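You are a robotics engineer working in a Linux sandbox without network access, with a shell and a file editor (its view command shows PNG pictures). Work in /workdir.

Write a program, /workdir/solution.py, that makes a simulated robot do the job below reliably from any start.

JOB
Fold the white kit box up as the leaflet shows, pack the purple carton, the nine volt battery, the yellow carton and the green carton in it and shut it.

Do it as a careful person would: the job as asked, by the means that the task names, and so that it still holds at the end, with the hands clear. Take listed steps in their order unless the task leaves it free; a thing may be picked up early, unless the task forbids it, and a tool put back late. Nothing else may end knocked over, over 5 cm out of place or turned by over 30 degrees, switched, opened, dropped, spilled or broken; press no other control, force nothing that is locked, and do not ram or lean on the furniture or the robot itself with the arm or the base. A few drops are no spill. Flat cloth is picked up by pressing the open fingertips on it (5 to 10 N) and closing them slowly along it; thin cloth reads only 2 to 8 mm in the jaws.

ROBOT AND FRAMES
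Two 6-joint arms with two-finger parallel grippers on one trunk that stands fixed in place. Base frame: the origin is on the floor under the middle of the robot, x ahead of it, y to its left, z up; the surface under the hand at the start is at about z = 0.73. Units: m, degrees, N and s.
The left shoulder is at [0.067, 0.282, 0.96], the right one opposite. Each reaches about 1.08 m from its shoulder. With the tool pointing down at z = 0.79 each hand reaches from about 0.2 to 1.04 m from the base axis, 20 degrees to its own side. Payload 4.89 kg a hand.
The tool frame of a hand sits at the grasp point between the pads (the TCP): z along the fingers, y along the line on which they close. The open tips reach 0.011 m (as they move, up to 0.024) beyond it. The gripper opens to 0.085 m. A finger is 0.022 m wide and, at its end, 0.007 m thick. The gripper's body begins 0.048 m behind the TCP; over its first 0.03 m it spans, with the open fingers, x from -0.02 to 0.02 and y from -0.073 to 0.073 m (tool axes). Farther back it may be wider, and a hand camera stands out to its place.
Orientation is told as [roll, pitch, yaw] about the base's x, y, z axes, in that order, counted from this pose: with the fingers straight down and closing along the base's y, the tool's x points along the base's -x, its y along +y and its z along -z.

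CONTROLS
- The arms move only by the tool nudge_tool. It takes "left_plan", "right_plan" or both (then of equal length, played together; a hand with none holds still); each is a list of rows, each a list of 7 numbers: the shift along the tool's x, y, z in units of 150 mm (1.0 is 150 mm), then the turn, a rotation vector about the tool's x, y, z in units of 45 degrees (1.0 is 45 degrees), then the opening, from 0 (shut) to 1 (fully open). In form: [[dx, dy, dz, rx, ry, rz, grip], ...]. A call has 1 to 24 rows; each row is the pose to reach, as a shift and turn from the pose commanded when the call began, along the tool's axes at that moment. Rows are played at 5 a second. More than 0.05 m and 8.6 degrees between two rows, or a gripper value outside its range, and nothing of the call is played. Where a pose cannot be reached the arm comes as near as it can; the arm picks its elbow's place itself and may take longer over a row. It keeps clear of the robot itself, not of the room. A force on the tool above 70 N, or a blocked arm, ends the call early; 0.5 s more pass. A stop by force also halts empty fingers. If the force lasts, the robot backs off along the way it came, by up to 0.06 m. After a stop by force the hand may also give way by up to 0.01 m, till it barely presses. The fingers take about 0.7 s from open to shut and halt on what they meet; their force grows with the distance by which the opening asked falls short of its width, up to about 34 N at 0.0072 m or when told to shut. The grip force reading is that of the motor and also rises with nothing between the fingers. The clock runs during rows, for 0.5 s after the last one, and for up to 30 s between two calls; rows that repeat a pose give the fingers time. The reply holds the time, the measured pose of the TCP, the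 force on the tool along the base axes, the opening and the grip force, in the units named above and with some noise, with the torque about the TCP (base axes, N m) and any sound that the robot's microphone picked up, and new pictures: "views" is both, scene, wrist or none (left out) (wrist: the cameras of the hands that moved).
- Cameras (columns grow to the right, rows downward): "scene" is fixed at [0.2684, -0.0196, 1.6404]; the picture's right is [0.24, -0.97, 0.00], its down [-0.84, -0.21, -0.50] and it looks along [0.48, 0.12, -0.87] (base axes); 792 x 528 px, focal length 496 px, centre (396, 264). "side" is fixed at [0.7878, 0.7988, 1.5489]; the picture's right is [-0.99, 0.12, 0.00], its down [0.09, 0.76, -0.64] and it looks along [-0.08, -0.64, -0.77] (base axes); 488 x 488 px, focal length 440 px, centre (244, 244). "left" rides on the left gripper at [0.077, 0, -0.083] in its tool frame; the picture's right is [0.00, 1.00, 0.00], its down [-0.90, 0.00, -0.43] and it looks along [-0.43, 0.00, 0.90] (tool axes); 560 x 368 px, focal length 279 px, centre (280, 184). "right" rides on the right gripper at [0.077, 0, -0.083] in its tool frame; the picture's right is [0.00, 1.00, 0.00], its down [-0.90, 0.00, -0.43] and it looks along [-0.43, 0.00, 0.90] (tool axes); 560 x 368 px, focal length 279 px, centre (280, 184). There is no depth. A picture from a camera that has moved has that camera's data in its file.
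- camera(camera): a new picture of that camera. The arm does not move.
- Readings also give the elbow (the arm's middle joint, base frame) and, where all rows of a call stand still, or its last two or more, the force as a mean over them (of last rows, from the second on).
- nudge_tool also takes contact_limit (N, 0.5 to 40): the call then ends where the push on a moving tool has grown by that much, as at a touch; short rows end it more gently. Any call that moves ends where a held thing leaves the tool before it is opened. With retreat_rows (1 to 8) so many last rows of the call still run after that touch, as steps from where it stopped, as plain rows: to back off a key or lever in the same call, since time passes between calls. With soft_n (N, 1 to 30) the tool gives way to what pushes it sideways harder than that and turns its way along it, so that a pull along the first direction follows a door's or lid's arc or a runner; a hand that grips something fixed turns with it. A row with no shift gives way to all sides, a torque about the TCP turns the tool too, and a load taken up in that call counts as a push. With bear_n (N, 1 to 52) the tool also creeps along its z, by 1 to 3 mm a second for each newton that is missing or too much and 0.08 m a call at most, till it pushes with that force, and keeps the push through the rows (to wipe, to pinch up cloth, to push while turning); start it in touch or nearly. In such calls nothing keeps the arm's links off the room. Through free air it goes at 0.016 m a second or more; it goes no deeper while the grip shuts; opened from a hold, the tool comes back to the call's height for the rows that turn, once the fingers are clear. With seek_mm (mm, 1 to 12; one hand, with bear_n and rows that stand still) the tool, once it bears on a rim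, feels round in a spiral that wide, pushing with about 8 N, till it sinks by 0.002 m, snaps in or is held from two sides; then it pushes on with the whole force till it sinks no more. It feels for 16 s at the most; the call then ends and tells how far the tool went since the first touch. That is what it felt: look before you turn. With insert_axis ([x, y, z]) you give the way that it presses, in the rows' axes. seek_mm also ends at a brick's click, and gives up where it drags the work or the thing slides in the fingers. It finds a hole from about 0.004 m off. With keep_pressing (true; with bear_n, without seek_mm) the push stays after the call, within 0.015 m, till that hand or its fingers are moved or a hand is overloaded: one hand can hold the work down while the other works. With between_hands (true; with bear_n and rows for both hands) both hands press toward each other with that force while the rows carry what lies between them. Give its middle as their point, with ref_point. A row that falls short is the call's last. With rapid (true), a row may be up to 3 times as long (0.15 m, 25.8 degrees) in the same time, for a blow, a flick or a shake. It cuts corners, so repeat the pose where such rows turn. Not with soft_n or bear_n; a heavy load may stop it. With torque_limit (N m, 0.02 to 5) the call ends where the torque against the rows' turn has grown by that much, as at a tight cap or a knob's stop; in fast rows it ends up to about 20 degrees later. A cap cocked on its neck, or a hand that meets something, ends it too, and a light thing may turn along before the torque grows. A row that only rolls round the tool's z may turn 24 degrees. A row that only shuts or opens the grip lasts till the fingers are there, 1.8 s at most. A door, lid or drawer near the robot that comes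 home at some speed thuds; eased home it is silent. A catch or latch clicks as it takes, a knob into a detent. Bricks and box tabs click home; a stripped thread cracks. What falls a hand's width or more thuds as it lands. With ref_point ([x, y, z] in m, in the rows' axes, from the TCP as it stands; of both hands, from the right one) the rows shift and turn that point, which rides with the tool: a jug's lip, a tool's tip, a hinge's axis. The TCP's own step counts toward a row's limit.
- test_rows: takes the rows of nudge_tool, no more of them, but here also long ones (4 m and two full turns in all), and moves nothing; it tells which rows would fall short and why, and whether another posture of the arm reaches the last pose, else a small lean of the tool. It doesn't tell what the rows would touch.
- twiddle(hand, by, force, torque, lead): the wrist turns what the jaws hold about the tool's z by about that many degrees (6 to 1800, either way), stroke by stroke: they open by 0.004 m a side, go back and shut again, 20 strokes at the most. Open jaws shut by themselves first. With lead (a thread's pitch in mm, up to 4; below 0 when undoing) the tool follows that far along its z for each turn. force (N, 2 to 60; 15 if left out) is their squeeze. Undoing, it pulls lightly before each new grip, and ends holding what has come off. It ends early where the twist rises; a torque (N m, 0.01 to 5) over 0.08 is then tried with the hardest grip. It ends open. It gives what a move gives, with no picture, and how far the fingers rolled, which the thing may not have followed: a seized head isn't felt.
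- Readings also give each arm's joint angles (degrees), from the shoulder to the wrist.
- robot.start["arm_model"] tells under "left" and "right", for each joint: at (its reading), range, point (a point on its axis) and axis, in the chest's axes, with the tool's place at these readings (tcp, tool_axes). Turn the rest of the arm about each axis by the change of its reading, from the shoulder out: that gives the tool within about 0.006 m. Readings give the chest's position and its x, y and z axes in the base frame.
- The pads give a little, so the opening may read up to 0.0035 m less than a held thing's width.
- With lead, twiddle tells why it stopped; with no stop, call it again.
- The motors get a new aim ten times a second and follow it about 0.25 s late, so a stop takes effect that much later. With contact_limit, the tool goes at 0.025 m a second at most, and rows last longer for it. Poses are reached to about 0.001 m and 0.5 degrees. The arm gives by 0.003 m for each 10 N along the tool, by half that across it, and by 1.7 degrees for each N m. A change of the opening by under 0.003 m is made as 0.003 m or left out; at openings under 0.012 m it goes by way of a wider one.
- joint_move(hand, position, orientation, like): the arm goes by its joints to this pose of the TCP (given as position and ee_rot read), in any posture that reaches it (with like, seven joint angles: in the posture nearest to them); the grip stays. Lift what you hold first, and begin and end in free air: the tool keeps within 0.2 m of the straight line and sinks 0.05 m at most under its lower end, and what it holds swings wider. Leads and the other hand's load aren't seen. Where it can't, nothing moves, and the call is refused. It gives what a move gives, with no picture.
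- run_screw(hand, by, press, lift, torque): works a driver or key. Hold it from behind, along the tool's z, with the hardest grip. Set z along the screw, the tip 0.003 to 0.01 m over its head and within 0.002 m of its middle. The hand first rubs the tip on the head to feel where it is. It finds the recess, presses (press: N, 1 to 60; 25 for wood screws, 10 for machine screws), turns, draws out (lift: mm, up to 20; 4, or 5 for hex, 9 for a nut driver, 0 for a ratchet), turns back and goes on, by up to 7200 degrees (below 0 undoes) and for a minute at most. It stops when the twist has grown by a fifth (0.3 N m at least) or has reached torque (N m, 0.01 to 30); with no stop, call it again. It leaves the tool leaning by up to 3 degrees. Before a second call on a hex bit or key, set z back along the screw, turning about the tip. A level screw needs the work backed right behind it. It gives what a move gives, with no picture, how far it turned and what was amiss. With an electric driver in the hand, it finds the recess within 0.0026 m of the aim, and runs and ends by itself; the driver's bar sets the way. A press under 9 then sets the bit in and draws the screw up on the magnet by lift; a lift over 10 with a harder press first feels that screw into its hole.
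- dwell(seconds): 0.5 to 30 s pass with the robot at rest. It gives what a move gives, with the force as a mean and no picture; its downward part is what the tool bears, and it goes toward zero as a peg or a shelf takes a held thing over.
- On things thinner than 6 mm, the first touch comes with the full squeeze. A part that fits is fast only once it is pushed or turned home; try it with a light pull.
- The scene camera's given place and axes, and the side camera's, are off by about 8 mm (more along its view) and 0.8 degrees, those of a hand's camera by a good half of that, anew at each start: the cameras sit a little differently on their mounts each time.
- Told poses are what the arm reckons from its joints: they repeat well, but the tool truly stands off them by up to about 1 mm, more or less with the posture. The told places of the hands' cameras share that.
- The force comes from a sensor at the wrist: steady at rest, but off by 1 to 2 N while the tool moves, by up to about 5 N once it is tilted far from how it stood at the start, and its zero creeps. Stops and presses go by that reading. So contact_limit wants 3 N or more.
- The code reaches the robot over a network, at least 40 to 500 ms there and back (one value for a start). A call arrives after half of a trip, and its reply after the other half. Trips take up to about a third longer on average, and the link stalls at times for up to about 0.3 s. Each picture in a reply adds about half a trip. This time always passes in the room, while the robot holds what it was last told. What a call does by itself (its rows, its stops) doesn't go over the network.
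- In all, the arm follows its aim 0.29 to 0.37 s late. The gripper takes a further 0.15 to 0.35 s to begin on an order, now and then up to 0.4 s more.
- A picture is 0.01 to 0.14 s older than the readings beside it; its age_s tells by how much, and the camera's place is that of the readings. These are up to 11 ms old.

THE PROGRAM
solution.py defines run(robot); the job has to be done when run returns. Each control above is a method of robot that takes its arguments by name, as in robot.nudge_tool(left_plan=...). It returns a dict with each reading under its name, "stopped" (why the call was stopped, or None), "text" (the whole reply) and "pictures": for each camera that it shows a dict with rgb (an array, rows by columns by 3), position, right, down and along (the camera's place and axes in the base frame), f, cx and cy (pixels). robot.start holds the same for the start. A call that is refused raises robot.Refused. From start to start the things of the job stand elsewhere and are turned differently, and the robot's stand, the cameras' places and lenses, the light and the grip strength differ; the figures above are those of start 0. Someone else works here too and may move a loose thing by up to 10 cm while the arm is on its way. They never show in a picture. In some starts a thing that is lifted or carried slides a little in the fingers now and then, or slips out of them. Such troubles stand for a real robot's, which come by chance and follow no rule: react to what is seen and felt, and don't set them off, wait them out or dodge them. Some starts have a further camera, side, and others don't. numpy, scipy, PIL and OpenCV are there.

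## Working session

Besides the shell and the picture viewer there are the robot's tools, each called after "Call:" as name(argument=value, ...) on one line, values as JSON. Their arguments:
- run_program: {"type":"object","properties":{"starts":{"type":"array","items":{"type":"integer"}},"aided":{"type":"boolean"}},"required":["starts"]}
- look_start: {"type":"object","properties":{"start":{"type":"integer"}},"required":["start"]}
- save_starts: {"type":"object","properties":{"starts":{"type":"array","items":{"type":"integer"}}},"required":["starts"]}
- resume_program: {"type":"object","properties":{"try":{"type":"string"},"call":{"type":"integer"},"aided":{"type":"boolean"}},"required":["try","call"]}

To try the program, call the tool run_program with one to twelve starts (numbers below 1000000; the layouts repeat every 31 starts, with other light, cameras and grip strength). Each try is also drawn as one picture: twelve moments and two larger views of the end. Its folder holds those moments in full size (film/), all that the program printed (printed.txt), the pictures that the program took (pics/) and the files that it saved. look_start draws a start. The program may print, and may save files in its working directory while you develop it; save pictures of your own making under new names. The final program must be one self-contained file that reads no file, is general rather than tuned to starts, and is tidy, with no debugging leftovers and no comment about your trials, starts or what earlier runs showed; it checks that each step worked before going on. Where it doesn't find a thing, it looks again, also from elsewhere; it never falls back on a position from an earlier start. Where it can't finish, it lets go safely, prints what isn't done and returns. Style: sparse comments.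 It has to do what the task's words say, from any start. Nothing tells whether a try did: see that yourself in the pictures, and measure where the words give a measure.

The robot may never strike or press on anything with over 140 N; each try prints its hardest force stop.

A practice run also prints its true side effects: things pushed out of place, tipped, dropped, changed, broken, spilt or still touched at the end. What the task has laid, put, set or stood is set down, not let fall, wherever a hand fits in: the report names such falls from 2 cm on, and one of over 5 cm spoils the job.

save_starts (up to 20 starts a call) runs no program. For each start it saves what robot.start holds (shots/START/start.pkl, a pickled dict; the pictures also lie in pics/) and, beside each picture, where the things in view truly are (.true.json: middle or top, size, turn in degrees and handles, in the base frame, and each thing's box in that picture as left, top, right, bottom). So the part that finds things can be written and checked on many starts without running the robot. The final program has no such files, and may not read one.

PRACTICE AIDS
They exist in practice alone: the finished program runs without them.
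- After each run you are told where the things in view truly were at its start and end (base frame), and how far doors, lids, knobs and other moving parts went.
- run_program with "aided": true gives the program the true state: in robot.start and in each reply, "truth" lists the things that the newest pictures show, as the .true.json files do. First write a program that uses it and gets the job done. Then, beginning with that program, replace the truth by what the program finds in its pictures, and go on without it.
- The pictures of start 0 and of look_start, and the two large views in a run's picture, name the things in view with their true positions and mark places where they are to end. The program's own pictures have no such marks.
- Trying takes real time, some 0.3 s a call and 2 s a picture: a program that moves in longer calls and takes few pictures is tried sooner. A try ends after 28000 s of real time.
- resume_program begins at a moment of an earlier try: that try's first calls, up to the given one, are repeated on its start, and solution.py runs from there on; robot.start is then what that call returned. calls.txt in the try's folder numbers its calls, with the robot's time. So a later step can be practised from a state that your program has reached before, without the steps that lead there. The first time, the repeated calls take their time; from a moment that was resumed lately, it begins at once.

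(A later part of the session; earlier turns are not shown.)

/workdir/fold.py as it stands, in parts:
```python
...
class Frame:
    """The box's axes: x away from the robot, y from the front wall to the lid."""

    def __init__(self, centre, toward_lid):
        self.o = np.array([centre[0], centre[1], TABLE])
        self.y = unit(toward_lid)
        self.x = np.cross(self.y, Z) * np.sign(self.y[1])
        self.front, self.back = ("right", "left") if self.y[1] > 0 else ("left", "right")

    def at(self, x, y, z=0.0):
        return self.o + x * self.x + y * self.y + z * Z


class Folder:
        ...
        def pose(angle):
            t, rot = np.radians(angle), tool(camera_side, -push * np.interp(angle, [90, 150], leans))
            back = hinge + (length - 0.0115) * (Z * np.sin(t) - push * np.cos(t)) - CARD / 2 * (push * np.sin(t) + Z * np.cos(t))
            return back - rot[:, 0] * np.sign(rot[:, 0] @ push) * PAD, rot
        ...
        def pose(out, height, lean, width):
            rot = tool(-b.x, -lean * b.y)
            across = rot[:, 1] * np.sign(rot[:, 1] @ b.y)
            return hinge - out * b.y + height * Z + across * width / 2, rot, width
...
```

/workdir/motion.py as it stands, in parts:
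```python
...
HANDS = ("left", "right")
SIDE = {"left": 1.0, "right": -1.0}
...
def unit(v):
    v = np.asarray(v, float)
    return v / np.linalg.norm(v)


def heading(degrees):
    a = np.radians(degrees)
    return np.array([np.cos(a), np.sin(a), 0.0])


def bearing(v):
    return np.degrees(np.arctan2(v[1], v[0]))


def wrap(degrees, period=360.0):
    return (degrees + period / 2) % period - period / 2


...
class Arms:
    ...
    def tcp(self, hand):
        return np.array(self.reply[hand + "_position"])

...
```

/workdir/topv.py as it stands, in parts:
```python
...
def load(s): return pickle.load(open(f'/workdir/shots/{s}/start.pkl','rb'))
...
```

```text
truly, parts that move: white kit box left lid wing turns from 90 (shut) to 0 (open) degrees: 0 at the start, 0 to 0 on the way, 0 at the end; white kit box left front ear turns from 90 (shut) to 0 (open) degrees: -0 at the start, -0 to -0 on the way, -0 at the end; white kit box inner wall turns from 90 (shut) to 0 (open) degrees: 0 at the start, 0 to 0 on the way, 0 at the end; white kit box left back ear turns from 90 (shut) to 0 (open) degrees: 0 at the start, 0 to 0 on the way, 0 at the end; white kit box wall top turns from 90 (shut) to 0 (open) degrees: -0 at the start, -0 to -0 on the way, -0 at the end; white kit box front wall turns from 90 (shut) to 0 (open) degrees: -0 at the start, -0 to -0 on the way, -0 at the end; white kit box lid turns from 90 (shut) to 0 (open) degrees: 0 at the start, 0 to 0 on the way, 0 at the end; white kit box lid flap turns from 90 (shut) to 0 (open) degrees: 0 at the start, 0 to 0 on the way, 0 at the end

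start 26: the program crashed; ended at 15 s after 10 calls; force stops 0; side effects: none; picture: runs/040_start26/film.png
truly, at the start (base frame, m): white kit box middle [0.759, -0.169, 0.731], turned -42.0 degrees; purple carton middle [0.706, 0.333, 0.738], turned -49.0 degrees; white kit box inside top [0.761, -0.168, 0.733], turned -42.0 degrees; nine volt battery middle [0.71, 0.107, 0.739], turned -88.0 degrees; yellow carton middle [0.711, -0.421, 0.74], turned 60.0 degrees; green carton middle [0.903, -0.381, 0.739], turned -70.0 degrees; white kit box inner wall middle [0.652, -0.288, 0.731], turned to 0.0 degrees (shut 90.0, open 0.0); white kit box wall top middle [0.67, -0.268, 0.731], turned to -0.0 degrees (shut 90.0, open 0.0); white kit box left front ear middle [0.605, -0.175, 0.731], turned to -0.0 degrees (shut 90.0, open 0.0); white kit box front wall middle [0.688, -0.248, 0.731], turned to -0.0 degrees (shut 90.0, open 0.0); white kit box left back ear middle [0.748, -0.017, 0.731], turned to 0.0 degrees (shut 90.0, open 0.0); white kit box left side middle [0.677, -0.095, 0.731], turned to 0.0 degrees (shut 90.0, open 0.0); white kit box right front ear middle [0.769, -0.323, 0.731], turned to -0.0 degrees (shut 90.0, open 0.0); white kit box left lid wing middle [0.826, 0.053, 0.731], turned to 0.0 degrees (shut 90.0, open 0.0)
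truly, at the end (base frame, m): white kit box middle [0.759, -0.169, 0.731], turned -42.0 degrees; purple carton middle [0.706, 0.333, 0.738], turned -49.0 degrees; white kit box inside top [0.761, -0.168, 0.733], turned -42.0 degrees; nine volt battery middle [0.71, 0.107, 0.739], turned -88.0 degrees; yellow carton middle [0.711, -0.421, 0.74], turned 60.0 degrees; green carton middle [0.903, -0.381, 0.739], turned -70.0 degrees; white kit box back wall middle [0.83, -0.091, 0.731], turned to -0.0 degrees (shut 90.0, open 0.0); white kit box left back ear middle [0.748, -0.017, 0.731], turned to 0.0 degrees (shut 90.0, open 0.0); white kit box lid middle [0.898, -0.017, 0.731], turned to 0.0 degrees (shut 90.0, open 0.0); white kit box left side middle [0.677, -0.095, 0.731], turned to 0.0 degrees (shut 90.0, open 0.0); white kit box right back ear middle [0.912, -0.166, 0.731], turned to 0.0 degrees (shut 90.0, open 0.0); white kit box left lid wing middle [0.826, 0.053, 0.731], turned to 0.0 degrees (shut 90.0, open 0.0); white kit box right side middle [0.841, -0.244, 0.731], turned to 0.0 degrees (shut 90.0, open 0.0); white kit box right lid wing middle [0.975, -0.082, 0.731], turned to 0.0 degrees (shut 90.0, open 0.0); white kit box front wall middle [0.688, -0.248, 0.731], turned to -0.0 degrees (shut 90.0, open 0.0); white kit box inner wall middle [0.652, -0.288, 0.731], turned to 0.0 degrees (shut 90.0, open 0.0)
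truly, parts that move: white kit box inner wall turns from 90 (shut) to 0 (open) degrees: 0 at the start, 0 to 0 on the way, 0 at the end; white kit box wall top turns from 90 (shut) to 0 (open) degrees: -0 at the start, -0 to -0 on the way, -0 at the end; white kit box left front ear turns from 90 (shut) to 0 (open) degrees: -0 at the start, -0 to -0 on the way, -0 at the end; white kit box front wall turns from 90 (shut) to 0 (open) degrees: -0 at the start, -0 to -0 on the way, -0 at the end; white kit box left back ear turns from 90 (shut) to 0 (open) degrees: 0 at the start, 0 to 0 on the way, 0 at the end; white kit box left side turns from 90 (shut) to 0 (open) degrees: 0 at the start, 0 to 0 on the way, 0 at the end; white kit box right front ear turns from 90 (shut) to 0 (open) degrees: -0 at the start, -0 to -0 on the way, -0 at the end; white kit box left lid wing turns from 90 (shut) to 0 (open) degrees: 0 at the start, 0 to 0 on the way, 0 at the end
Traceback (most recent call last):
  File "solution.py", line 17, in run
    a.go(h,(c*[1,1,0]+0.02*d+(0.73+z)*Z,tool(-d)),settle=3,step=0.045); snap(h,2+k)
    ~~~~^^^^^^^^^^^^^^^^^^^^^^^^^^^^^^^^^^^^^^^^^^^^^^^^^^^^^^^^^^^^^^
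  File "/workdir/motion.py", line 134, in go
    return self.play({hand: list(way) + [()] * settle}, **options)
           ~~~~~~~~~^^^^^^^^^^^^^^^^^^^^^^^^^^^^^^^^^^^^^^^^^^^^^^
  File "/workdir/motion.py", line 130, in play
    raise Trouble(f"the {h} hand fell short of its aim by {miss.round(3)} " + str([l for l in self.reply["text"].split("\n") if "ow " in l or "short" in l]))
motion.Trouble: the left hand fell short of its aim by [-0.016  0.023  0.03 ] ['left hand out of reach, approached as far as the arm can: row 5 (row 5: joint 3 at its end (1 is at the shoulder); short by 0.006 m and 8.0 degrees)', "left joints allow a turn about the tool's z of: [240.0, -100.0]"]

start 28: the program crashed; ended at 39 s after 19 calls; force stops 0; side effects: none; picture: runs/040_start28/film.png
truly, at the start (base frame, m): white kit box middle [0.783, 0.025, 0.731], turned -6.0 degrees; purple carton middle [0.749, 0.498, 0.738], turned 160.0 degrees; white kit box inside top [0.783, 0.026, 0.733], turned -6.0 degrees; nine volt battery middle [0.627, 0.241, 0.739], turned -136.0 degrees; yellow carton middle [0.676, -0.279, 0.74], turned 22.0 degrees; green carton middle [0.932, -0.218, 0.739], turned 167.0 degrees; white kit box left lid wing middle [0.704, 0.243, 0.731], turned to 0.0 degrees (shut 90.0, open 0.0); white kit box left back ear middle [0.683, 0.14, 0.731], turned to 0.0 degrees (shut 90.0, open 0.0); white kit box left side middle [0.673, 0.035, 0.731], turned to 0.0 degrees (shut 90.0, open 0.0); white kit box left front ear middle [0.662, -0.071, 0.731], turned to -0.0 degrees (shut 90.0, open 0.0); white kit box lid middle [0.803, 0.23, 0.731], turned to 0.0 degrees (shut 90.0, open 0.0); white kit box inner wall middle [0.767, -0.135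, 0.731], turned to 0.0 degrees (shut 90.0, open 0.0); white kit box back wall middle [0.793, 0.13, 0.731], turned to -0.0 degrees (shut 90.0, open 0.0); white kit box lid flap middle [0.813, 0.325, 0.731], turned to 0.0 degrees (shut 90.0, open 0.0); white kit box wall top middle [0.77, -0.108, 0.731], turned to -0.0 degrees (shut 90.0, open 0.0); white kit box front wall middle [0.772, -0.081, 0.731], turned to -0.0 degrees (shut 90.0, open 0.0)
truly, at the end (base frame, m): white kit box middle [0.783, 0.025, 0.731], turned -6.0 degrees; purple carton middle [0.749, 0.498, 0.738], turned 160.0 degrees; white kit box inside top [0.783, 0.026, 0.733], turned -6.0 degrees; nine volt battery middle [0.627, 0.241, 0.739], turned -136.0 degrees; yellow carton middle [0.676, -0.279, 0.74], turned 22.0 degrees; green carton middle [0.932, -0.218, 0.739], turned 167.0 degrees; white kit box back wall middle [0.793, 0.13, 0.731], turned to -0.0 degrees (shut 90.0, open 0.0); white kit box right back ear middle [0.903, 0.118, 0.731], turned to 0.0 degrees (shut 90.0, open 0.0); white kit box right side middle [0.893, 0.014, 0.731], turned to 0.0 degrees (shut 90.0, open 0.0); white kit box left back ear middle [0.683, 0.14, 0.731], turned to 0.0 degrees (shut 90.0, open 0.0); white kit box lid middle [0.803, 0.23, 0.731], turned to 0.0 degrees (shut 90.0, open 0.0); white kit box left side middle [0.673, 0.035, 0.731], turned to 0.0 degrees (shut 90.0, open 0.0); white kit box right lid wing middle [0.904, 0.223, 0.731], turned to 0.0 degrees (shut 90.0, open 0.0); white kit box left lid wing middle [0.704, 0.243, 0.731], turned to 0.0 degrees (shut 90.0, open 0.0); white kit box front wall middle [0.772, -0.081, 0.731], turned to -0.0 degrees (shut 90.0, open 0.0); white kit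 box right front ear middle [0.882, -0.093, 0.731], turned to -0.0 degrees (shut 90.0, open 0.0)
truly, parts that move: white kit box left lid wing turns from 90 (shut) to 0 (open) degrees: 0 at the start, 0 to 0 on the way, 0 at the end; white kit box left back ear turns from 90 (shut) to 0 (open) degrees: 0 at the start, 0 to 0 on the way, 0 at the end; white kit box left side turns from 90 (shut) to 0 (open) degrees: 0 at the start, 0 to 0 on the way, 0 at the end; white kit box left front ear turns from 90 (shut) to 0 (open) degrees: -0 at the start, -0 to -0 on the way, -0 at the end; white kit box lid turns from 90 (shut) to 0 (open) degrees: 0 at the start, 0 to 0 on the way, 0 at the end; white kit box inner wall turns from 90 (shut) to 0 (open) degrees: 0 at the start, 0 to 0 on the way, 0 at the end; white kit box back wall turns from 90 (shut) to 0 (open) degrees: -0 at the start, -0 to -0 on the way, -0 at the end; white kit box lid flap turns from 90 (shut) to 0 (open) degrees: 0 at the start, 0 to 0 on the way, 0 at the end
Traceback (most recent call last):
  File "solution.py", line 17, in run
    a.go(h,(c*[1,1,0]+0.02*d+(0.73+z)*Z,tool(-d)),settle=3,step=0.045); snap(h,2+k)
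    ~~~~^^^^^^^^^^^^^^^^^^^^^^^^^^^^^^^^^^^^^^^^^^^^^^^^^^^^^^^^^^^^^^
  File "/workdir/motion.py", line 134, in go
    return self.play({hand: list(way) + [()] * settle}, **options)
           ~~~~~~~~~^^^^^^^^^^^^^^^^^^^^^^^^^^^^^^^^^^^^^^^^^^^^^^
  File "/workdir/motion.py", line 130, in play
    raise Trouble(f"the {h} hand fell short of its aim by {miss.round(3)} " + str([l for l in self.reply["text"].split("\n") if "ow " in l or "short" in l]))
motion.Trouble: the right hand fell short of its aim by [ 0.01  -0.016 -0.04 ] ['right hand out of reach, approached as far as the arm can: row 3 (row 3: joint 3 at its end (1 is at the shoulder); short by 0.006 m and 8.0 degrees)', "right joints allow a turn about the tool's z of: [160.0, -180.0]"]

start 29: the program ran to its end; ended at 39 s after 21 calls; force stops 0; side effects: none; picture: runs/040_start29/film.png
truly, at the start (base frame, m): white kit box middle [0.821, -0.106, 0.731], turned 3.0 degrees; purple carton middle [0.77, 0.417, 0.738], turned -41.0 degrees; white kit box inside top [0.82, -0.104, 0.733], turned 3.0 degrees; nine volt battery middle [0.619, 0.124, 0.739], turned -51.0 degrees; yellow carton middle [0.655, -0.34, 0.74], turned 175.0 degrees; green carton middle [0.925, -0.355, 0.739], turned 13.0 degrees; white kit box left front ear middle [0.716, -0.219, 0.731], turned to -0.0 degrees (shut 90.0, open 0.0); white kit box inner wall middle [0.829, -0.266, 0.731], turned to 0.0 degrees (shut 90.0, open 0.0); white kit box wall top middle [0.828, -0.239, 0.731], turned to -0.0 degrees (shut 90.0, open 0.0); white kit box left lid wing middle [0.709, 0.098, 0.731], turned to 0.0 degrees (shut 90.0, open 0.0); white kit box front wall middle [0.826, -0.212, 0.731], turned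 to -0.0 degrees (shut 90.0, open 0.0); white kit box left side middle [0.71, -0.112, 0.731], turned to 0.0 degrees (shut 90.0, open 0.0); white kit box lid flap middle [0.805, 0.196, 0.731], turned to 0.0 degrees (shut 90.0, open 0.0); white kit box lid middle [0.81, 0.1, 0.731], turned to 0.0 degrees (shut 90.0, open 0.0); white kit box left back ear middle [0.705, -0.007, 0.731], turned to 0.0 degrees (shut 90.0, open 0.0); white kit box right front ear middle [0.937, -0.207, 0.731], turned to -0.0 degrees (shut 90.0, open 0.0)
truly, at the end (base frame, m): white kit box middle [0.821, -0.106, 0.731], turned 3.0 degrees; purple carton middle [0.77, 0.417, 0.738], turned -41.0 degrees; white kit box inside top [0.82, -0.104, 0.733], turned 3.0 degrees; nine volt battery middle [0.619, 0.124, 0.739], turned -51.0 degrees; yellow carton middle [0.655, -0.34, 0.74], turned 175.0 degrees; green carton middle [0.925, -0.355, 0.739], turned 13.0 degrees; white kit box left front ear middle [0.716, -0.219, 0.731], turned to -0.0 degrees (shut 90.0, open 0.0); white kit box inner wall middle [0.829, -0.266, 0.731], turned to 0.0 degrees (shut 90.0, open 0.0); white kit box wall top middle [0.828, -0.239, 0.731], turned to -0.0 degrees (shut 90.0, open 0.0); white kit box lid flap middle [0.805, 0.196, 0.731], turned to 0.0 degrees (shut 90.0, open 0.0); white kit box front wall middle [0.826, -0.212, 0.731], turned to -0.0 degrees (shut 90.0, open 0.0); white kit box left side middle [0.71, -0.112, 0.731], turned to 0.0 degrees (shut 90.0, open 0.0); white kit box left lid wing middle [0.709, 0.098, 0.731], turned to 0.0 degrees (shut 90.0, open 0.0); white kit box lid middle [0.81, 0.1, 0.731], turned to 0.0 degrees (shut 90.0, open 0.0); duster middle [0.78, 0.683, 0.752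], its own corners [[0.844, 0.711, 0.732], [0.903, 0.675, 0.736], [0.737, 0.706, 0.771], [0.683, 0.77, 0.731]], 24% lying open; white kit box right front ear middle [0.937, -0.207, 0.731], turned to -0.0 degrees (shut 90.0, open 0.0)
truly, parts that move: white kit box left front ear turns from 90 (shut) to 0 (open) degrees: -0 at the start, -0 to -0 on the way, -0 at the end; white kit box inner wall turns from 90 (shut) to 0 (open) degrees: 0 at the start, 0 to 0 on the way, 0 at the end; white kit box wall top turns from 90 (shut) to 0 (open) degrees: -0 at the start, -0 to -0 on the way, -0 at the end; white kit box left lid wing turns from 90 (shut) to 0 (open) degrees: 0 at the start, 0 to 0 on the way, 0 at the end; white kit box front wall turns from 90 (shut) to 0 (open) degrees: -0 at the start, -0 to -0 on the way, -0 at the end; white kit box left side turns from 90 (shut) to 0 (open) degrees: 0 at the start, 0 to 0 on the way, 0 at the end; white kit box lid flap turns from 90 (shut) to 0 (open) degrees: 0 at the start, 0 to 0 on the way, 0 at the end; white kit box lid turns from 90 (shut) to 0 (open) degrees: 0 at the start, 0 to 0 on the way, 0 at the end
```

```bash
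ls /workdir/runs | tail -12; ls /workdir/runs/051*
```

```text
040_start0
040_start11
040_start17
040_start20
040_start21
040_start25
040_start26
040_start28
040_start29
040_start3
040_start6
040_start8ls: cannot access '/workdir/runs/051*': No such file or directory
```

```bash
cd /workdir
ls runs/040_start0 runs/040_start6; python - <<'E'
from topv import *
ims=[]
for s in (0,8,29):
    S,T=pickle.load(open(f'/workdir/runs/040_start{s}/survey.pkl','rb'))
    ims.append(np.hstack([cv2.resize(S[i]['rgb'],None,fx=.7,fy=.7,interpolation=cv2.INTER_AREA) for i in (0,1,2,3,4)]))
cv2.imwrite('/tmp/a.png',np.vstack(ims)[:,:,::-1])
E
```

```text
runs/040_start0:
calls.txt
film
film.png
pics
printed.txt
solution.py
survey.pkl

runs/040_start6:
calls.txt
film
film.png
pics
printed.txt
solution.py
```

View /tmp/a.png

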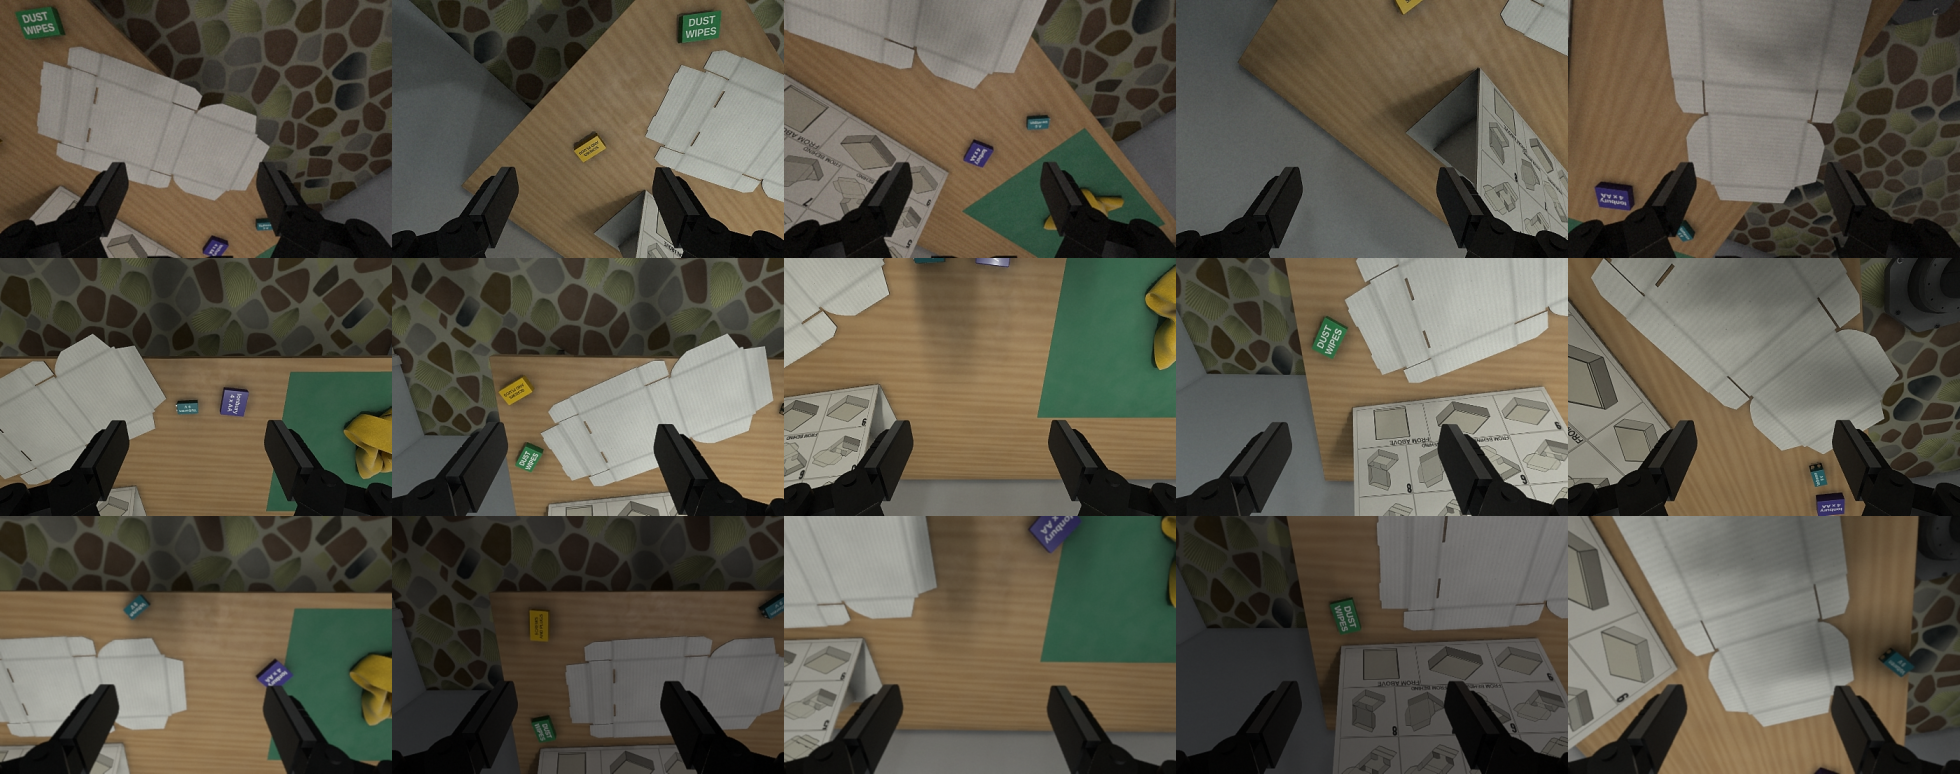

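```bash
cd /workdir; cat > sight.py <<'E'
import cv2
from scipy.optimize import least_squares
from motion import *

TABLE, CARD = 0.73, 0.003
HALF_X, HALF_Y = 0.0864, 0.0817
WALL, EAR_Y = 0.048, 0.0783
SIDE_LENGTH, WING_LENGTH, FRONT_LENGTH = 0.0486, 0.040, 0.102
WING_X, LID_Y, FLAP_Y = 0.082, 0.1295, 0.2825

# One half of each panel's free outline, front to back, in the box's axes.
OUTLINE = {
    "front": [(0, -0.181), (0.080, -0.181), (0.082, -0.137)],
    "side": [(0.090, -0.133), (0.123, -0.133), (0.133, -0.113), (0.135, -0.079), (0.135, 0.079), (0.133, 0.113),
             (0.123, 0.133), (0.090, 0.133)],
    "wing": [(0.086, 0.137), (0.100, 0.146), (0.1225, 0.179), (0.1225, 0.261), (0.086, 0.275)],
    "flap": [(0.0775, 0.2845), (0.066, 0.3225), (0, 0.3225)],
}
HALF = np.vstack(list(OUTLINE.values()))
BLANK = np.vstack([HALF, HALF[::-1] * [-1, 1]])
FINGER = np.array([(140, 220), (202, 220), (202, 290), (165, 368), (0, 368), (0, 292), (70, 290)])


class Frame:
    """The box's axes: x away from the robot, y from the front wall to the lid."""

    def __init__(self, pose):
        self.pose = np.array(pose, float)
        self.o, self.y = np.array([pose[0], pose[1], TABLE]), heading(pose[2])
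        self.front, self.back = HANDS[::-1] if self.y[1] > 0 else HANDS
        self.x = np.cross(self.y, Z) * SIDE[self.back]
        self.axes = np.array([self.x, self.y, Z])

    def at(self, x, y, z=0.0):
        return self.place(np.array([x, y, z]))

    def place(self, points):
        return self.o + points @ self.axes[:np.shape(points)[-1]]

    def local(self, points):
        return (points - self.o) @ self.axes.T


class Lens:
    """What has been learnt about one wrist camera: how it sits on its mount and what white looks like."""

    def __init__(self):
        self.mount, self.white = np.zeros(6), None


class View:
    def __init__(self, picture, lens):
        self.lens, self.rgb = lens, cv2.GaussianBlur(np.asarray(picture["rgb"], np.float32), (0, 0), 0.7)
        self.told = np.array(picture["position"])
        self.axes = np.column_stack([picture[k] for k in ("right", "down", "along")])
        self.f, self.centre = picture["f"], np.array([picture["cx"], picture["cy"]]) - 0.5
        self.clear = np.zeros(self.rgb.shape[:2], np.float32)
        self.clear[2:-6, 2:-2] = 1
        cv2.fillPoly(self.clear, [FINGER, FINGER * [-1, 1] + [self.rgb.shape[1], 0]], 0)
        if lens.white is None:
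            blue = self.rgb[..., 2]
            lens.white = np.median(self.rgb[blue >= np.percentile(blue, 94)], axis=0)

    def project(self, points):
        mount = self.lens.mount
        p = ((points - self.told) @ self.axes - mount[:3]) @ Rotation.from_rotvec(mount[3:]).as_matrix()
        return self.centre + self.f * p[..., :2] / np.maximum(p[..., 2:], 1e-3)

    def sample(self, pixels):
        """Colours as parts of white, and whether they are in sight."""
        at = pixels.astype(np.float32).reshape(len(pixels), -1, 2)
        colour, seen = (cv2.remap(image, at, None, cv2.INTER_LINEAR) for image in (self.rgb, self.clear))
        return colour.reshape(*pixels.shape[:-1], 3) / self.lens.white, seen.reshape(pixels.shape[:-1]) > 0.99

    def colours(self, points):
        return self.sample(self.project(points))


CELL = 0.004
GRID = np.stack([*np.meshgrid(np.arange(0.3, 1.3, CELL), np.arange(-0.8, 0.8, CELL), indexing="ij"),
                 np.full((250, 400), TABLE)], axis=-1)


def cells(points):
    """Column and row in GRID."""
    return np.round((points[..., :2] - GRID[0, 0, :2]) / CELL).astype(np.int32)[..., ::-1]


def mosaic(views, measure):
    """The mean of a measure of colour over the views that show each cell, and how many do."""
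    shots = [view.colours(GRID) for view in views]
    count = sum(seen.astype(int) for _, seen in shots)
    return (sum(measure(colour) * seen for colour, seen in shots) / np.maximum(count, 1)).astype(np.float32), count


def cardness(colour):
    return np.clip((colour[..., 2] / np.maximum(colour[..., 0], 0.55) - 0.72) * 6, -1, 1)


def spot_blank(views):
    """A rough pose of the flat blank and how well it matches."""
    card, _ = mosaic(views, cardness)
    best, half = (-1.0, None), 92
    for yaw in range(1, 360, 2):
        shape = np.zeros((2 * half + 1,) * 2, np.float32)
        cv2.fillPoly(shape, [np.int32(np.round(Frame((0, 0, yaw)).place(BLANK)[:, 1::-1] / CELL)) + half], 1)
        rim = cv2.dilate(shape, np.ones((9, 9))) - shape
        score = cv2.filter2D(card, -1, shape / shape.sum() - rim / rim.sum(), borderType=cv2.BORDER_CONSTANT) / 2
        i = np.unravel_index(score.argmax(), score.shape)
        if score[i] > best[0]:
            best = score[i], (*GRID[i][:2], yaw)
    return Frame(best[1]), best[0]


def edge_points(lines, spacing=0.005):
    """Points along lines that have the card on their left, with the way out from it."""
    points, outward = [], []
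    for line in lines:
        for p, q in zip(line[:-1], line[1:]):
            count = int((np.linalg.norm(q - p) - 0.004) / spacing) + 1
            points += [(p + q) / 2 + (k - (count - 1) / 2) * spacing * unit(q - p) for k in range(count)]
            outward += [np.cross(unit(q - p), Z)] * count
    return np.array(points), np.array(outward)


def flat_edges(near=tuple(OUTLINE), far=tuple(OUTLINE)):
    raised = {name: np.column_stack([line, np.full(len(line), CARD)]) for name, line in OUTLINE.items()}
    return edge_points([raised[name] for name in far] + [raised[name][::-1] * [-1, 1, 1] for name in near])


def match_edges(view, points, outward, reach):
    """Where the white ends near each point: the pixels, the normals and which were found."""
    pixels = view.project(points)
    along = view.project(points + 0.001 * np.cross(Z, outward)) - pixels
    normal = along[:, ::-1] * [1, -1] / (np.linalg.norm(along, axis=1, keepdims=True) + 1e-9)
    normal *= np.sign(np.sum(normal * (view.project(points + 0.001 * outward) - pixels), axis=1, keepdims=True))
    steps = np.arange(-reach - 2, reach + 2.1, 0.5)
    colour, seen = view.sample(pixels[:, None] + steps[:, None] * normal[:, None])
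    blue = colour[..., 2]
    drop = blue[:, :-4] - blue[:, 4:]
    rows, i = np.arange(len(points)), drop[:, 1:-1].argmax(axis=1) + 1
    before, peak, after = drop[rows, i - 1], drop[rows, i], drop[rows, i + 1]
    offset = steps[i + 2] + 0.25 * np.clip((before - after) / np.minimum(before - 2 * peak + after, -1e-6), -1, 1)
    inside = colour[rows, np.maximum(i - 2, 0)]
    found = seen.all(axis=1) & (peak > 0.15 * inside[:, 2]) & (cardness(inside) > 0) & (peak >= np.maximum(before, after))
    return pixels + offset[:, None] * normal, normal, found


def fit_box(views, box, edges, lenses=(), reaches=(8, 4, 2)):
    """Refines the box's pose, and the mounts of `lenses`; also gives how many edge points agree."""
    points, outward = edges
    spread = np.tile([0.003] * 3 + [0.006] * 3, len(lenses))
    state = np.concatenate([box.pose] + [lens.mount for lens in lenses])

    def apply(state):
        for lens, mount in zip(lenses, state[3:].reshape(-1, 6)):
            lens.mount = mount
        return Frame(state[:3])

    def misses(state):
        placed = apply(state).place(points)
        return np.concatenate([np.sum((view.project(placed) - pixels) * normal, axis=1)[found]
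                               for view, (pixels, normal, found) in zip(views, matches)])

    for reach in reaches:
        frame = apply(state)
        matches = [match_edges(view, frame.place(points), outward @ frame.axes, reach) for view in views]
        state = least_squares(lambda s: np.concatenate([misses(s), 0.3 * (s[:3] - box.pose) / [0.01, 0.01, 3], s[3:] / spread]),
                              state, loss="soft_l1", f_scale=reach / 6, x_scale=np.append([0.002, 0.002, 0.5], spread)).x
    return apply(state), misses(state)
E
cat > t_sight.py <<'E'
import pickle,glob,time,sys
from sight import *
np.set_printoptions(precision=2,suppress=True,linewidth=200)
def tyaw(T):
    b=T['white kit box']; c=np.array(b['centre']); Y0=b['yaw']+90; ds=[]
    for k in ('lid flap','lid','inner wall'):
        if 'white kit box '+k in T:
            d=np.array(T['white kit box '+k]['centre'])-c; ds.append((np.linalg.norm(d[:2])**2,wrap(bearing(d)-Y0,180)))
    return Y0+sum(w*x for w,x in ds)/sum(w for w,x in ds)
def load(s):
    S,T=pickle.load(open(f'/workdir/runs/040_start{s}/survey.pkl','rb')); L={h:Lens() for h in HANDS}
    return [View(p,L[p['hand']]) for p in S],L,T
STARTS=(0,3,8,11,17,20,21,25,29)
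if __name__=='__main__':
  acc=[]
  for s in STARTS:
    V,L,T=load(s); t=time.time()
    b0,sc=spot_blank(V[:4]); t1=time.time()
    b,m=fit_box(V,b0,flat_edges(),list(L.values()),(12,8,4,2))
    c=np.array(T['white kit box']['centre'])
    print(s,round(float(sc),2),'err',b.local(c)[:2]*1000,round(wrap(b.pose[2]-tyaw(T)),2),len(m),round(float(np.std(m)),2),*[np.r_[l.mount[:3]*1000,np.degrees(l.mount[3:])].round(1) for l in L.values()],round(t1-t,1),round(time.time()-t1,1))
    xs=np.arange(-0.15,0.15,0.0004); ys=np.arange(-0.2,0.34,0.0004)
    P=b.place(np.stack([*np.meshgrid(xs,ys,indexing='ij'),np.full((len(xs),len(ys)),CARD)],-1))
    for v in V[4:]:
        col,seen=v.colours(P); acc.append((col*seen[...,None],seen))
  im=sum(a for a,_ in acc)/np.maximum(sum(s.astype(int) for _,s in acc),1)[...,None]
  np.save('/tmp/avg.npy',im); im=np.uint8(np.clip(im*230,0,255)).copy()
  cv2.polylines(im,[np.int32((BLANK[:,::-1]-[-0.2,-0.15])/0.0004*8)],True,(255,0,0),1,cv2.LINE_AA,3)
  cv2.imwrite('/tmp/a.png',im[:,:,::-1])
E
python t_sight.py
```

```text
0 0.74 err [0.39 0.15] 0.02 1431 0.9 [ -0.5   1.3 -10.7  -0.2   0.5   0.1] [ 2.3 -1.6 -6.   0.4  0.1 -0.2] 0.8 0.1
3 0.76 err [-0.02  1.49] 0.07 1546 0.95 [-0.4 -1.8  3.6  0.3  0.  -0.2] [-1.4  1.1  0.2  0.2  0.1 -0.4] 0.7 0.1
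8 0.73 err [ 0.14 -0.13] -0.04 1432 0.92 [ 0.1  1.7 -4.  -0.1 -0.2  0.1] [ 4.6  1.3  5.9 -0.  -0.1 -0.6] 0.7 0.1
11 0.71 err [-0.46  1.69] 0.09 1411 0.89 [-1.3  2.1 -6.3  0.1  0.  -0.4] [ 5.1  1.6  1.4  0.5 -0.2  0.1] 0.7 0.1
17 0.75 err [-0.09  0.98] 0.08 1316 0.84 [-5.5 -0.2 -3.4 -0.1  0.7  0.4] [-0.2  5.2  4.8 -0.2  0.   0.1] 0.8 0.1
20 0.66 err [0.43 0.96] 0.06 1535 0.93 [ 5.4 -3.2 -1.6  0.5 -0.4  0.5] [-2.   3.5  4.3 -0.7  0.   0.3] 0.7 0.1
21 0.71 err [-1.32 -0.06] 0.02 1526 0.8 [-0.4 -2.3 -3.6  0.5 -0.1  0. ] [ 3.   0.8  3.2  0.3 -0.1 -0.3] 0.7 0.1
25 0.73 err [ 1.01 -0.45] 0.06 1333 0.83 [-3.8  0.4 -2.2 -0.   0.2  0.1] [ 1.1 -0.  -4.6  0.3 -0.2  0.5] 0.7 0.1
29 0.77 err [0.92 0.81] 0.09 1327 0.85 [ 2.9  0.3  3.4  0.2 -0.2 -0.3] [ 0.2  2.1  4.3  0.3 -0.5  0. ] 0.7 0.1
```

View /tmp/a.png

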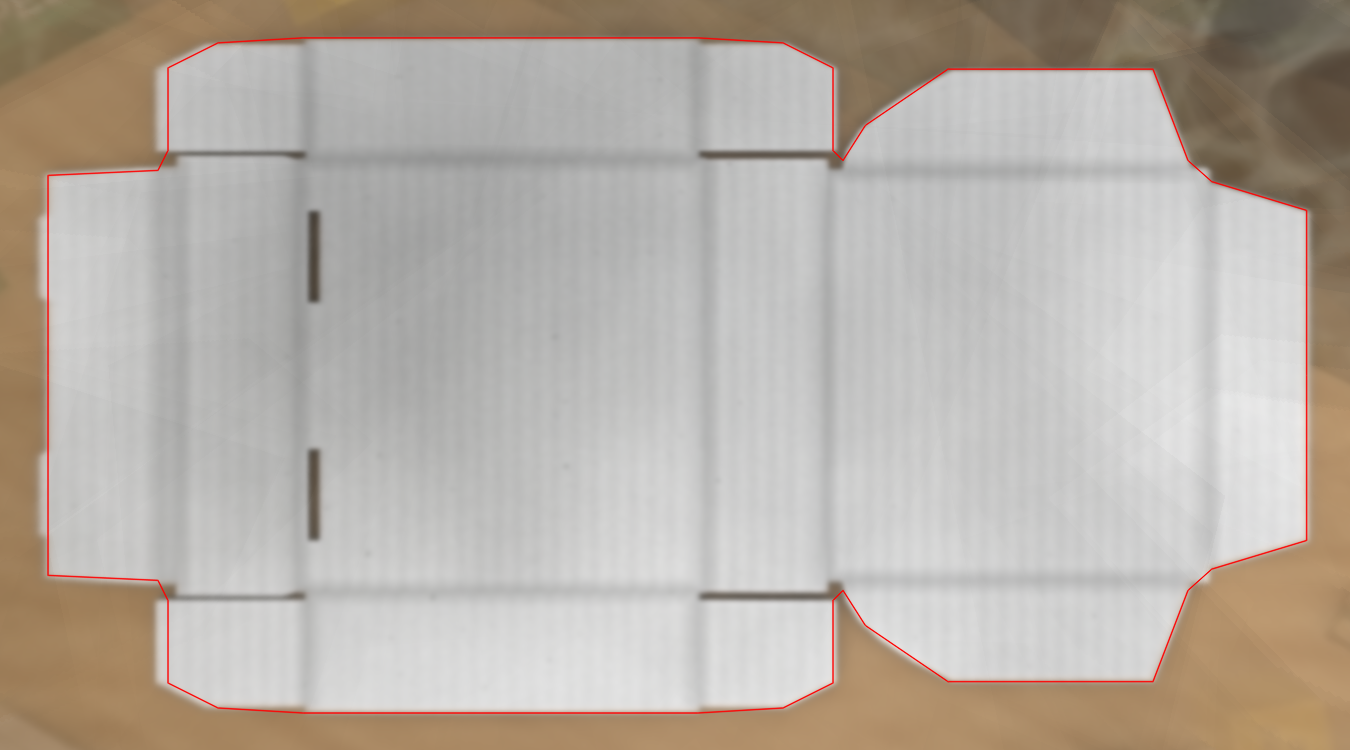

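```bash
cd /workdir; python - <<'E'
s=open('sight.py').read()
i=s.index('OUTLINE = {'); j=s.index('HALF = ')
s=s[:i]+'''OUTLINE = {
    "front": [(0, -0.1815), (0.031, -0.1815), (0.032, -0.1845), (0.064, -0.1845), (0.065, -0.1815), (0.080, -0.1815), (0.082, -0.139)],
    "side": [(0.090, -0.1375), (0.123, -0.1375), (0.133, -0.116), (0.133, -0.080), (0.135, -0.079), (0.135, 0.079), (0.133, 0.080), (0.133, 0.113),
             (0.123, 0.134), (0.090, 0.134)],
    "wing": [(0.086, 0.136), (0.100, 0.146), (0.1225, 0.179), (0.1225, 0.261), (0.086, 0.276)],
    "flap": [(0.0775, 0.2845), (0.066, 0.3225), (0, 0.3225)],
}
'''+s[j:]
open('sight.py','w').write(s)
E
python t_sight.py | cut -c1-60; cat > /tmp/ol.py <<'E'
import sys; sys.path.insert(0,'/workdir')
from sight import *
from scipy.ndimage import map_coordinates
im=np.load('/tmp/avg.npy')[...,2]
def edge(p,n):
    t=np.arange(-0.004,0.0041,0.0001); q=p+t[:,None]*n
    v=map_coordinates(im,[(q[:,0]+0.15)/0.0004,(q[:,1]+0.2)/0.0004],order=1)
    mid=(v[:8].mean()+v[-8:].mean())/2; return t[np.argmax(v<mid)]*1000-0.05
for k,L in OUTLINE.items():
    L=np.array(L)
    for p,q in zip(L[:-1],L[1:]):
        if np.linalg.norm(q-p)<0.008: continue
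        d=unit(q-p); n=np.array([d[1],-d[0]])
        print(k,p,q,[round(np.mean([edge((p+(q-p)*f)*[s,1],n*[s,1]) for s in(1,-1)]),1).item() for f in (.15,.5,.85)])
E
python /tmp/ol.py
```

```text
0 0.74 err [0.44 0.4 ] 0.01 1478 0.54 [  0.9   0.9 -10.8  -0
3 0.77 err [-0.26  1.37] 0.07 1592 0.5 [-1.3 -2.3  3.6  0.2 
8 0.74 err [-0.12 -0.18] -0.02 1487 0.5 [ 0.1  1.2 -4.  -0.2
11 0.73 err [-0.61  1.5 ] 0.08 1461 0.46 [-1.3  1.7 -6.3  0.
17 0.76 err [0.01 0.96] 0.04 1365 0.44 [-4.5 -0.7 -3.7 -0.2 
20 0.68 err [0.08 0.76] 0.02 1599 0.58 [ 3.8 -3.7 -1.7  0.3 
21 0.72 err [-1.31  0.33] 0.0 1585 0.49 [-0.8 -2.4 -3.4  0.5
25 0.74 err [ 1.07 -0.29] -0.01 1370 0.48 [-3.6 -0.  -2.2 -0
29 0.78 err [0.97 0.79] 0.04 1370 0.44 [ 2.6  0.2  3.3  0.2 
front [ 0.     -0.1815] [ 0.031  -0.1815] [0.3, 0.3, 0.4]
front [ 0.032  -0.1845] [ 0.064  -0.1845] [0.4, 0.4, 0.3]
front [ 0.065  -0.1815] [ 0.08   -0.1815] [0.4, 0.4, 0.4]
front [ 0.08   -0.1815] [ 0.082 -0.139] [1.0, 1.3, 1.5]
side [ 0.09   -0.1375] [ 0.123  -0.1375] [0.3, 0.3, 0.3]
side [ 0.123  -0.1375] [ 0.133 -0.116] [-0.1, 0.2, 0.4]
side [ 0.133 -0.116] [ 0.133 -0.08 ] [-0.3, -0.3, -0.4]
side [ 0.135 -0.079] [0.135 0.079] [-0.4, -0.3, -0.3]
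side [0.133 0.08 ] [0.133 0.113] [-0.3, -0.2, -0.2]
side [0.133 0.113] [0.123 0.134] [0.5, 0.3, 0.1]
side [0.123 0.134] [0.09  0.134] [0.5, 0.5, 0.5]
wing [0.086 0.136] [0.1   0.146] [-0.8, 0.6, 0.8]
wing [0.1   0.146] [0.1225 0.179 ] [1.1, 1.2, -0.2]
wing [0.1225 0.179 ] [0.1225 0.261 ] [-0.3, -0.2, -0.2]
wing [0.1225 0.261 ] [0.086 0.276] [0.1, 0.1, -0.2]
flap [0.0775 0.2845] [0.066  0.3225] [-0.1, -0.1, 0.0]
flap [0.066  0.3225] [0.     0.3225] [0.9, 0.8, 0.8]
```

```bash
cd /workdir; python - <<'E'
s=open('sight.py').read()
i=s.index('OUTLINE = {'); j=s.index('HALF = ')
s=s[:i]+'''OUTLINE = {
    "front": [(0, -0.1825), (0.031, -0.1825), (0.032, -0.1855), (0.064, -0.1855), (0.065, -0.1825), (0.081, -0.1825),
              (0.0835, -0.14)],
    "side": [(0.09, -0.1385), (0.1228, -0.1385), (0.1328, -0.1175), (0.1328, -0.08), (0.1348, -0.079), (0.1348, 0.079),
             (0.1328, 0.08), (0.1328, 0.1135), (0.123, 0.1338), (0.09, 0.1338)],
    "wing": [(0.088, 0.1365), (0.1025, 0.146), (0.1223, 0.178), (0.1223, 0.2605), (0.086, 0.2752)],
    "flap": [(0.0775, 0.284), (0.066, 0.3226), (0, 0.3226)],
}
'''+s[j:]
s+='''

def fill(points, grow=0.0):
    """The cells inside a polygon, grown by so many metres."""
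    mask = cv2.fillPoly(np.zeros(GRID.shape[:2], np.uint8), [cells(points)], 1)
    return distance_to(mask) <= grow


def distance_to(mask):
    return cv2.distanceTransform(np.uint8(mask == 0), cv2.DIST_L2, 5) * CELL


def chroma(colour):
    logs = np.log(colour + 0.02)
    return logs[..., ::2] - logs[..., 1:2]


def balance(views, box):
    """Takes each camera's white from the blank."""
    points = GRID[fill(box.place(0.8 * BLANK))]
    for lens in {view.lens for view in views}:
        shots = [view.colours(points) for view in views if view.lens is lens]
        lens.white = lens.white * np.percentile(np.vstack([colour[seen] for colour, seen in shots]), 60, axis=0)


class Table:
    """The table's near edge, its ends, and what stands on it."""

    def __init__(self, views, box):
        blank = fill(box.place(BLANK), 0.008)
        shots = [view.colours(GRID[fill(box.place(BLANK), 0.05) & ~blank]) for view in views]
        around = np.vstack([colour[seen] for colour, seen in shots])
        self.wood = np.median(around[(around[:, 0] > 1.3 * around[:, 2]) & (around[:, 0] > 0.4)], axis=0)
        share, count = mosaic(views, self.woodness)
        self.share=share
        known = (count > 0) & ~blank
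        self.inward, self.edge = self._border(np.where(known, 2 * share - 1, 0), box, np.arange(-60, 60, 0.5))
        self.along = np.cross(Z, self.inward)

    def woodness(self, colour):
        tint = np.linalg.norm(chroma(colour) - chroma(self.wood), axis=-1)
        return np.clip((0.27 - tint) / 0.1, 0, 1) * np.clip((colour[..., 0] / self.wood[0] - 0.45) / 0.2, 0, 1)

    @staticmethod
    def _border(wood, box, angles):
        """The straight line behind which the wood begins: its inward normal and its offset."""
        near = (np.linalg.norm(GRID - box.o, axis=-1) < 0.55) & (wood != 0)
        points, values, best = GRID[near], wood[near], (-np.inf,)
        step = np.append(np.ones(12), -np.ones(12))
        for angle in angles:
            depth = (points - box.o) @ heading(angle)
            profile = np.bincount(np.int32((depth + 0.6) / 0.002), values, 300)[:300]
            score = np.convolve(profile, step, "valid")
            i = score.argmax()
            best = max(best, (score[i], angle, (i + 12) * 0.002 - 0.6))
        return heading(best[1]), box.o @ heading(best[1]) + best[2]
'''
open('sight.py','w').write(s)
E
cat > t_table.py <<'E'
from t_sight import *
ims=[]
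for s in STARTS:
    V,L,T=load(s); b0,sc=spot_blank(V[:4]); balance(V,b0); b,m=fit_box(V,b0,flat_edges(),list(L.values()),(12,8,4,2))
    t=time.time(); tb=Table(V,b)
    print(s,b.local(np.array(T['white kit box']['centre']))[:2]*1000,round(float(np.std(m)),2),tb.wood,round(bearing(tb.inward),1),round(tb.edge,4),round(time.time()-t,1))
    for k in ('purple carton','nine volt battery','yellow carton','green carton'):
        cols=[]
        for v in V:
            c,seen=v.colours(np.array(T[k]['centre'])+0.009*Z+np.mgrid[-1:1:9j,-1:1:9j,0:0:1j].reshape(3,-1).T*0.012)
            if seen.all(): cols.append(np.median(c,axis=0))
        cols=np.array(cols); hsv=cv2.cvtColor(np.float32(cols[None]),cv2.COLOR_RGB2HSV)[0]
        if len(sys.argv)>1: print('   ',k[:6],' '.join(f'{h:.0f}/{s_:.2f}/{v:.2f}' for h,s_,v in hsv))
    im=cv2.cvtColor(np.uint8(tb.share*255),cv2.COLOR_GRAY2BGR)
    p=tb.inward*tb.edge; cv2.line(im,tuple(cells(p+tb.along)),tuple(cells(p-tb.along)),(0,0,255)); ims.append(im[::-1,::-1])
cv2.imwrite('/tmp/a.png',np.vstack([np.hstack(ims[i:i+3]) for i in (0,3,6)]))
E
python t_table.py 1
```

```text
0 [ 0.47 -0.2 ] 0.31 [0.82 0.66 0.49] 45.0 0.2119 0.2
    purple 245/0.26/0.93
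    nine v 192/0.36/0.72
    yellow 45/0.62/0.93 46/0.79/0.82
    green  142/0.17/0.77 144/0.31/0.81 140/0.19/0.75 142/0.25/0.52
3 [-0.4  0.7] 0.23 [0.78 0.63 0.47] 0.0 0.5888 0.2
    purple 244/0.22/0.94
    nine v 193/0.39/0.80 188/0.30/0.70 197/0.27/0.77
    yellow 46/0.83/0.76
    green  143/0.14/0.79 144/0.18/0.74 143/0.23/0.74 142/0.18/0.77
8 [-0.25 -0.85] 0.29 [0.82 0.67 0.5 ] 0.0 0.6378 0.1
    purple 245/0.28/1.02
    nine v 195/0.38/0.79 193/0.45/0.69
    yellow 47/0.80/0.85
    green  144/0.22/0.74 143/0.25/0.80 145/0.18/0.85
11 [-0.68  0.76] 0.23 [0.81 0.65 0.48] 0.0 0.5899 0.2
    purple 245/0.29/1.07 242/0.17/1.19 244/0.31/0.90
    nine v 190/0.41/0.82 195/0.36/0.76 192/0.42/0.68 189/0.51/0.71 189/0.40/0.68 193/0.30/0.77
    yellow 47/0.81/1.03 42/0.40/1.10 46/0.83/0.79 46/0.85/0.85
    green  145/0.21/0.87 144/0.17/0.84 145/0.24/0.87 143/0.18/0.85
17 [-0.02  0.3 ] 0.23 [0.85 0.69 0.51] 0.0 0.637 0.1
    purple 244/0.25/1.04 245/0.30/0.90 246/0.31/0.95
    nine v 196/0.28/0.88 189/0.30/0.75 191/0.32/0.80
    yellow 47/0.83/0.97 45/0.74/0.89 45/0.75/0.71
    green  142/0.17/0.75
20 [-0.02  0.04] 0.39 [0.81 0.66 0.48] 0.0 0.688 0.2
    purple 243/0.26/0.98 239/0.10/1.39 244/0.25/0.88 247/0.38/0.82
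    nine v 195/0.25/0.87
    yellow 45/0.69/0.85 46/0.66/0.78 46/0.81/0.79 45/0.74/0.86
    green  143/0.28/0.84 141/0.29/0.71 141/0.16/0.75 141/0.29/0.86
21 [-1.31 -0.24] 0.27 [0.81 0.66 0.49] 0.0 0.5893 0.2
    purple 242/0.16/1.09
    nine v 191/0.36/0.71 192/0.41/0.65 188/0.40/0.74 191/0.37/0.80
    yellow 47/0.84/0.99 44/0.55/1.01 47/0.84/0.87 47/0.84/1.04 48/0.87/0.93 48/0.83/0.96
    green  141/0.24/0.75
25 [ 1.12 -0.87] 0.25 [0.81 0.66 0.49] 0.0 0.589 0.1
    purple 246/0.36/0.93 244/0.30/0.84
    nine v 191/0.48/0.72 193/0.39/0.70 191/0.39/0.71 191/0.29/0.70
    yellow 47/0.85/0.87
    green  148/0.15/0.78
29 [1.03 0.21] 0.25 [0.79 0.63 0.46] 0.0 0.59 0.2Traceback (most recent call last):
  File "/workdir/t_table.py", line 12, in <module>
    cols=np.array(cols); hsv=cv2.cvtColor(np.float32(cols[None]),cv2.COLOR_RGB2HSV)[0]
                             ~~~~~~~~~~~~^^^^^^^^^^^^^^^^^^^^^^^^^^^^^^^^^^^^^^^^^^
cv2.error: OpenCV(4.12.0) /io/opencv/modules/imgproc/src/color.cpp:199: error: (-215:Assertion failed) !_src.empty() in function 'cvtColor'
```

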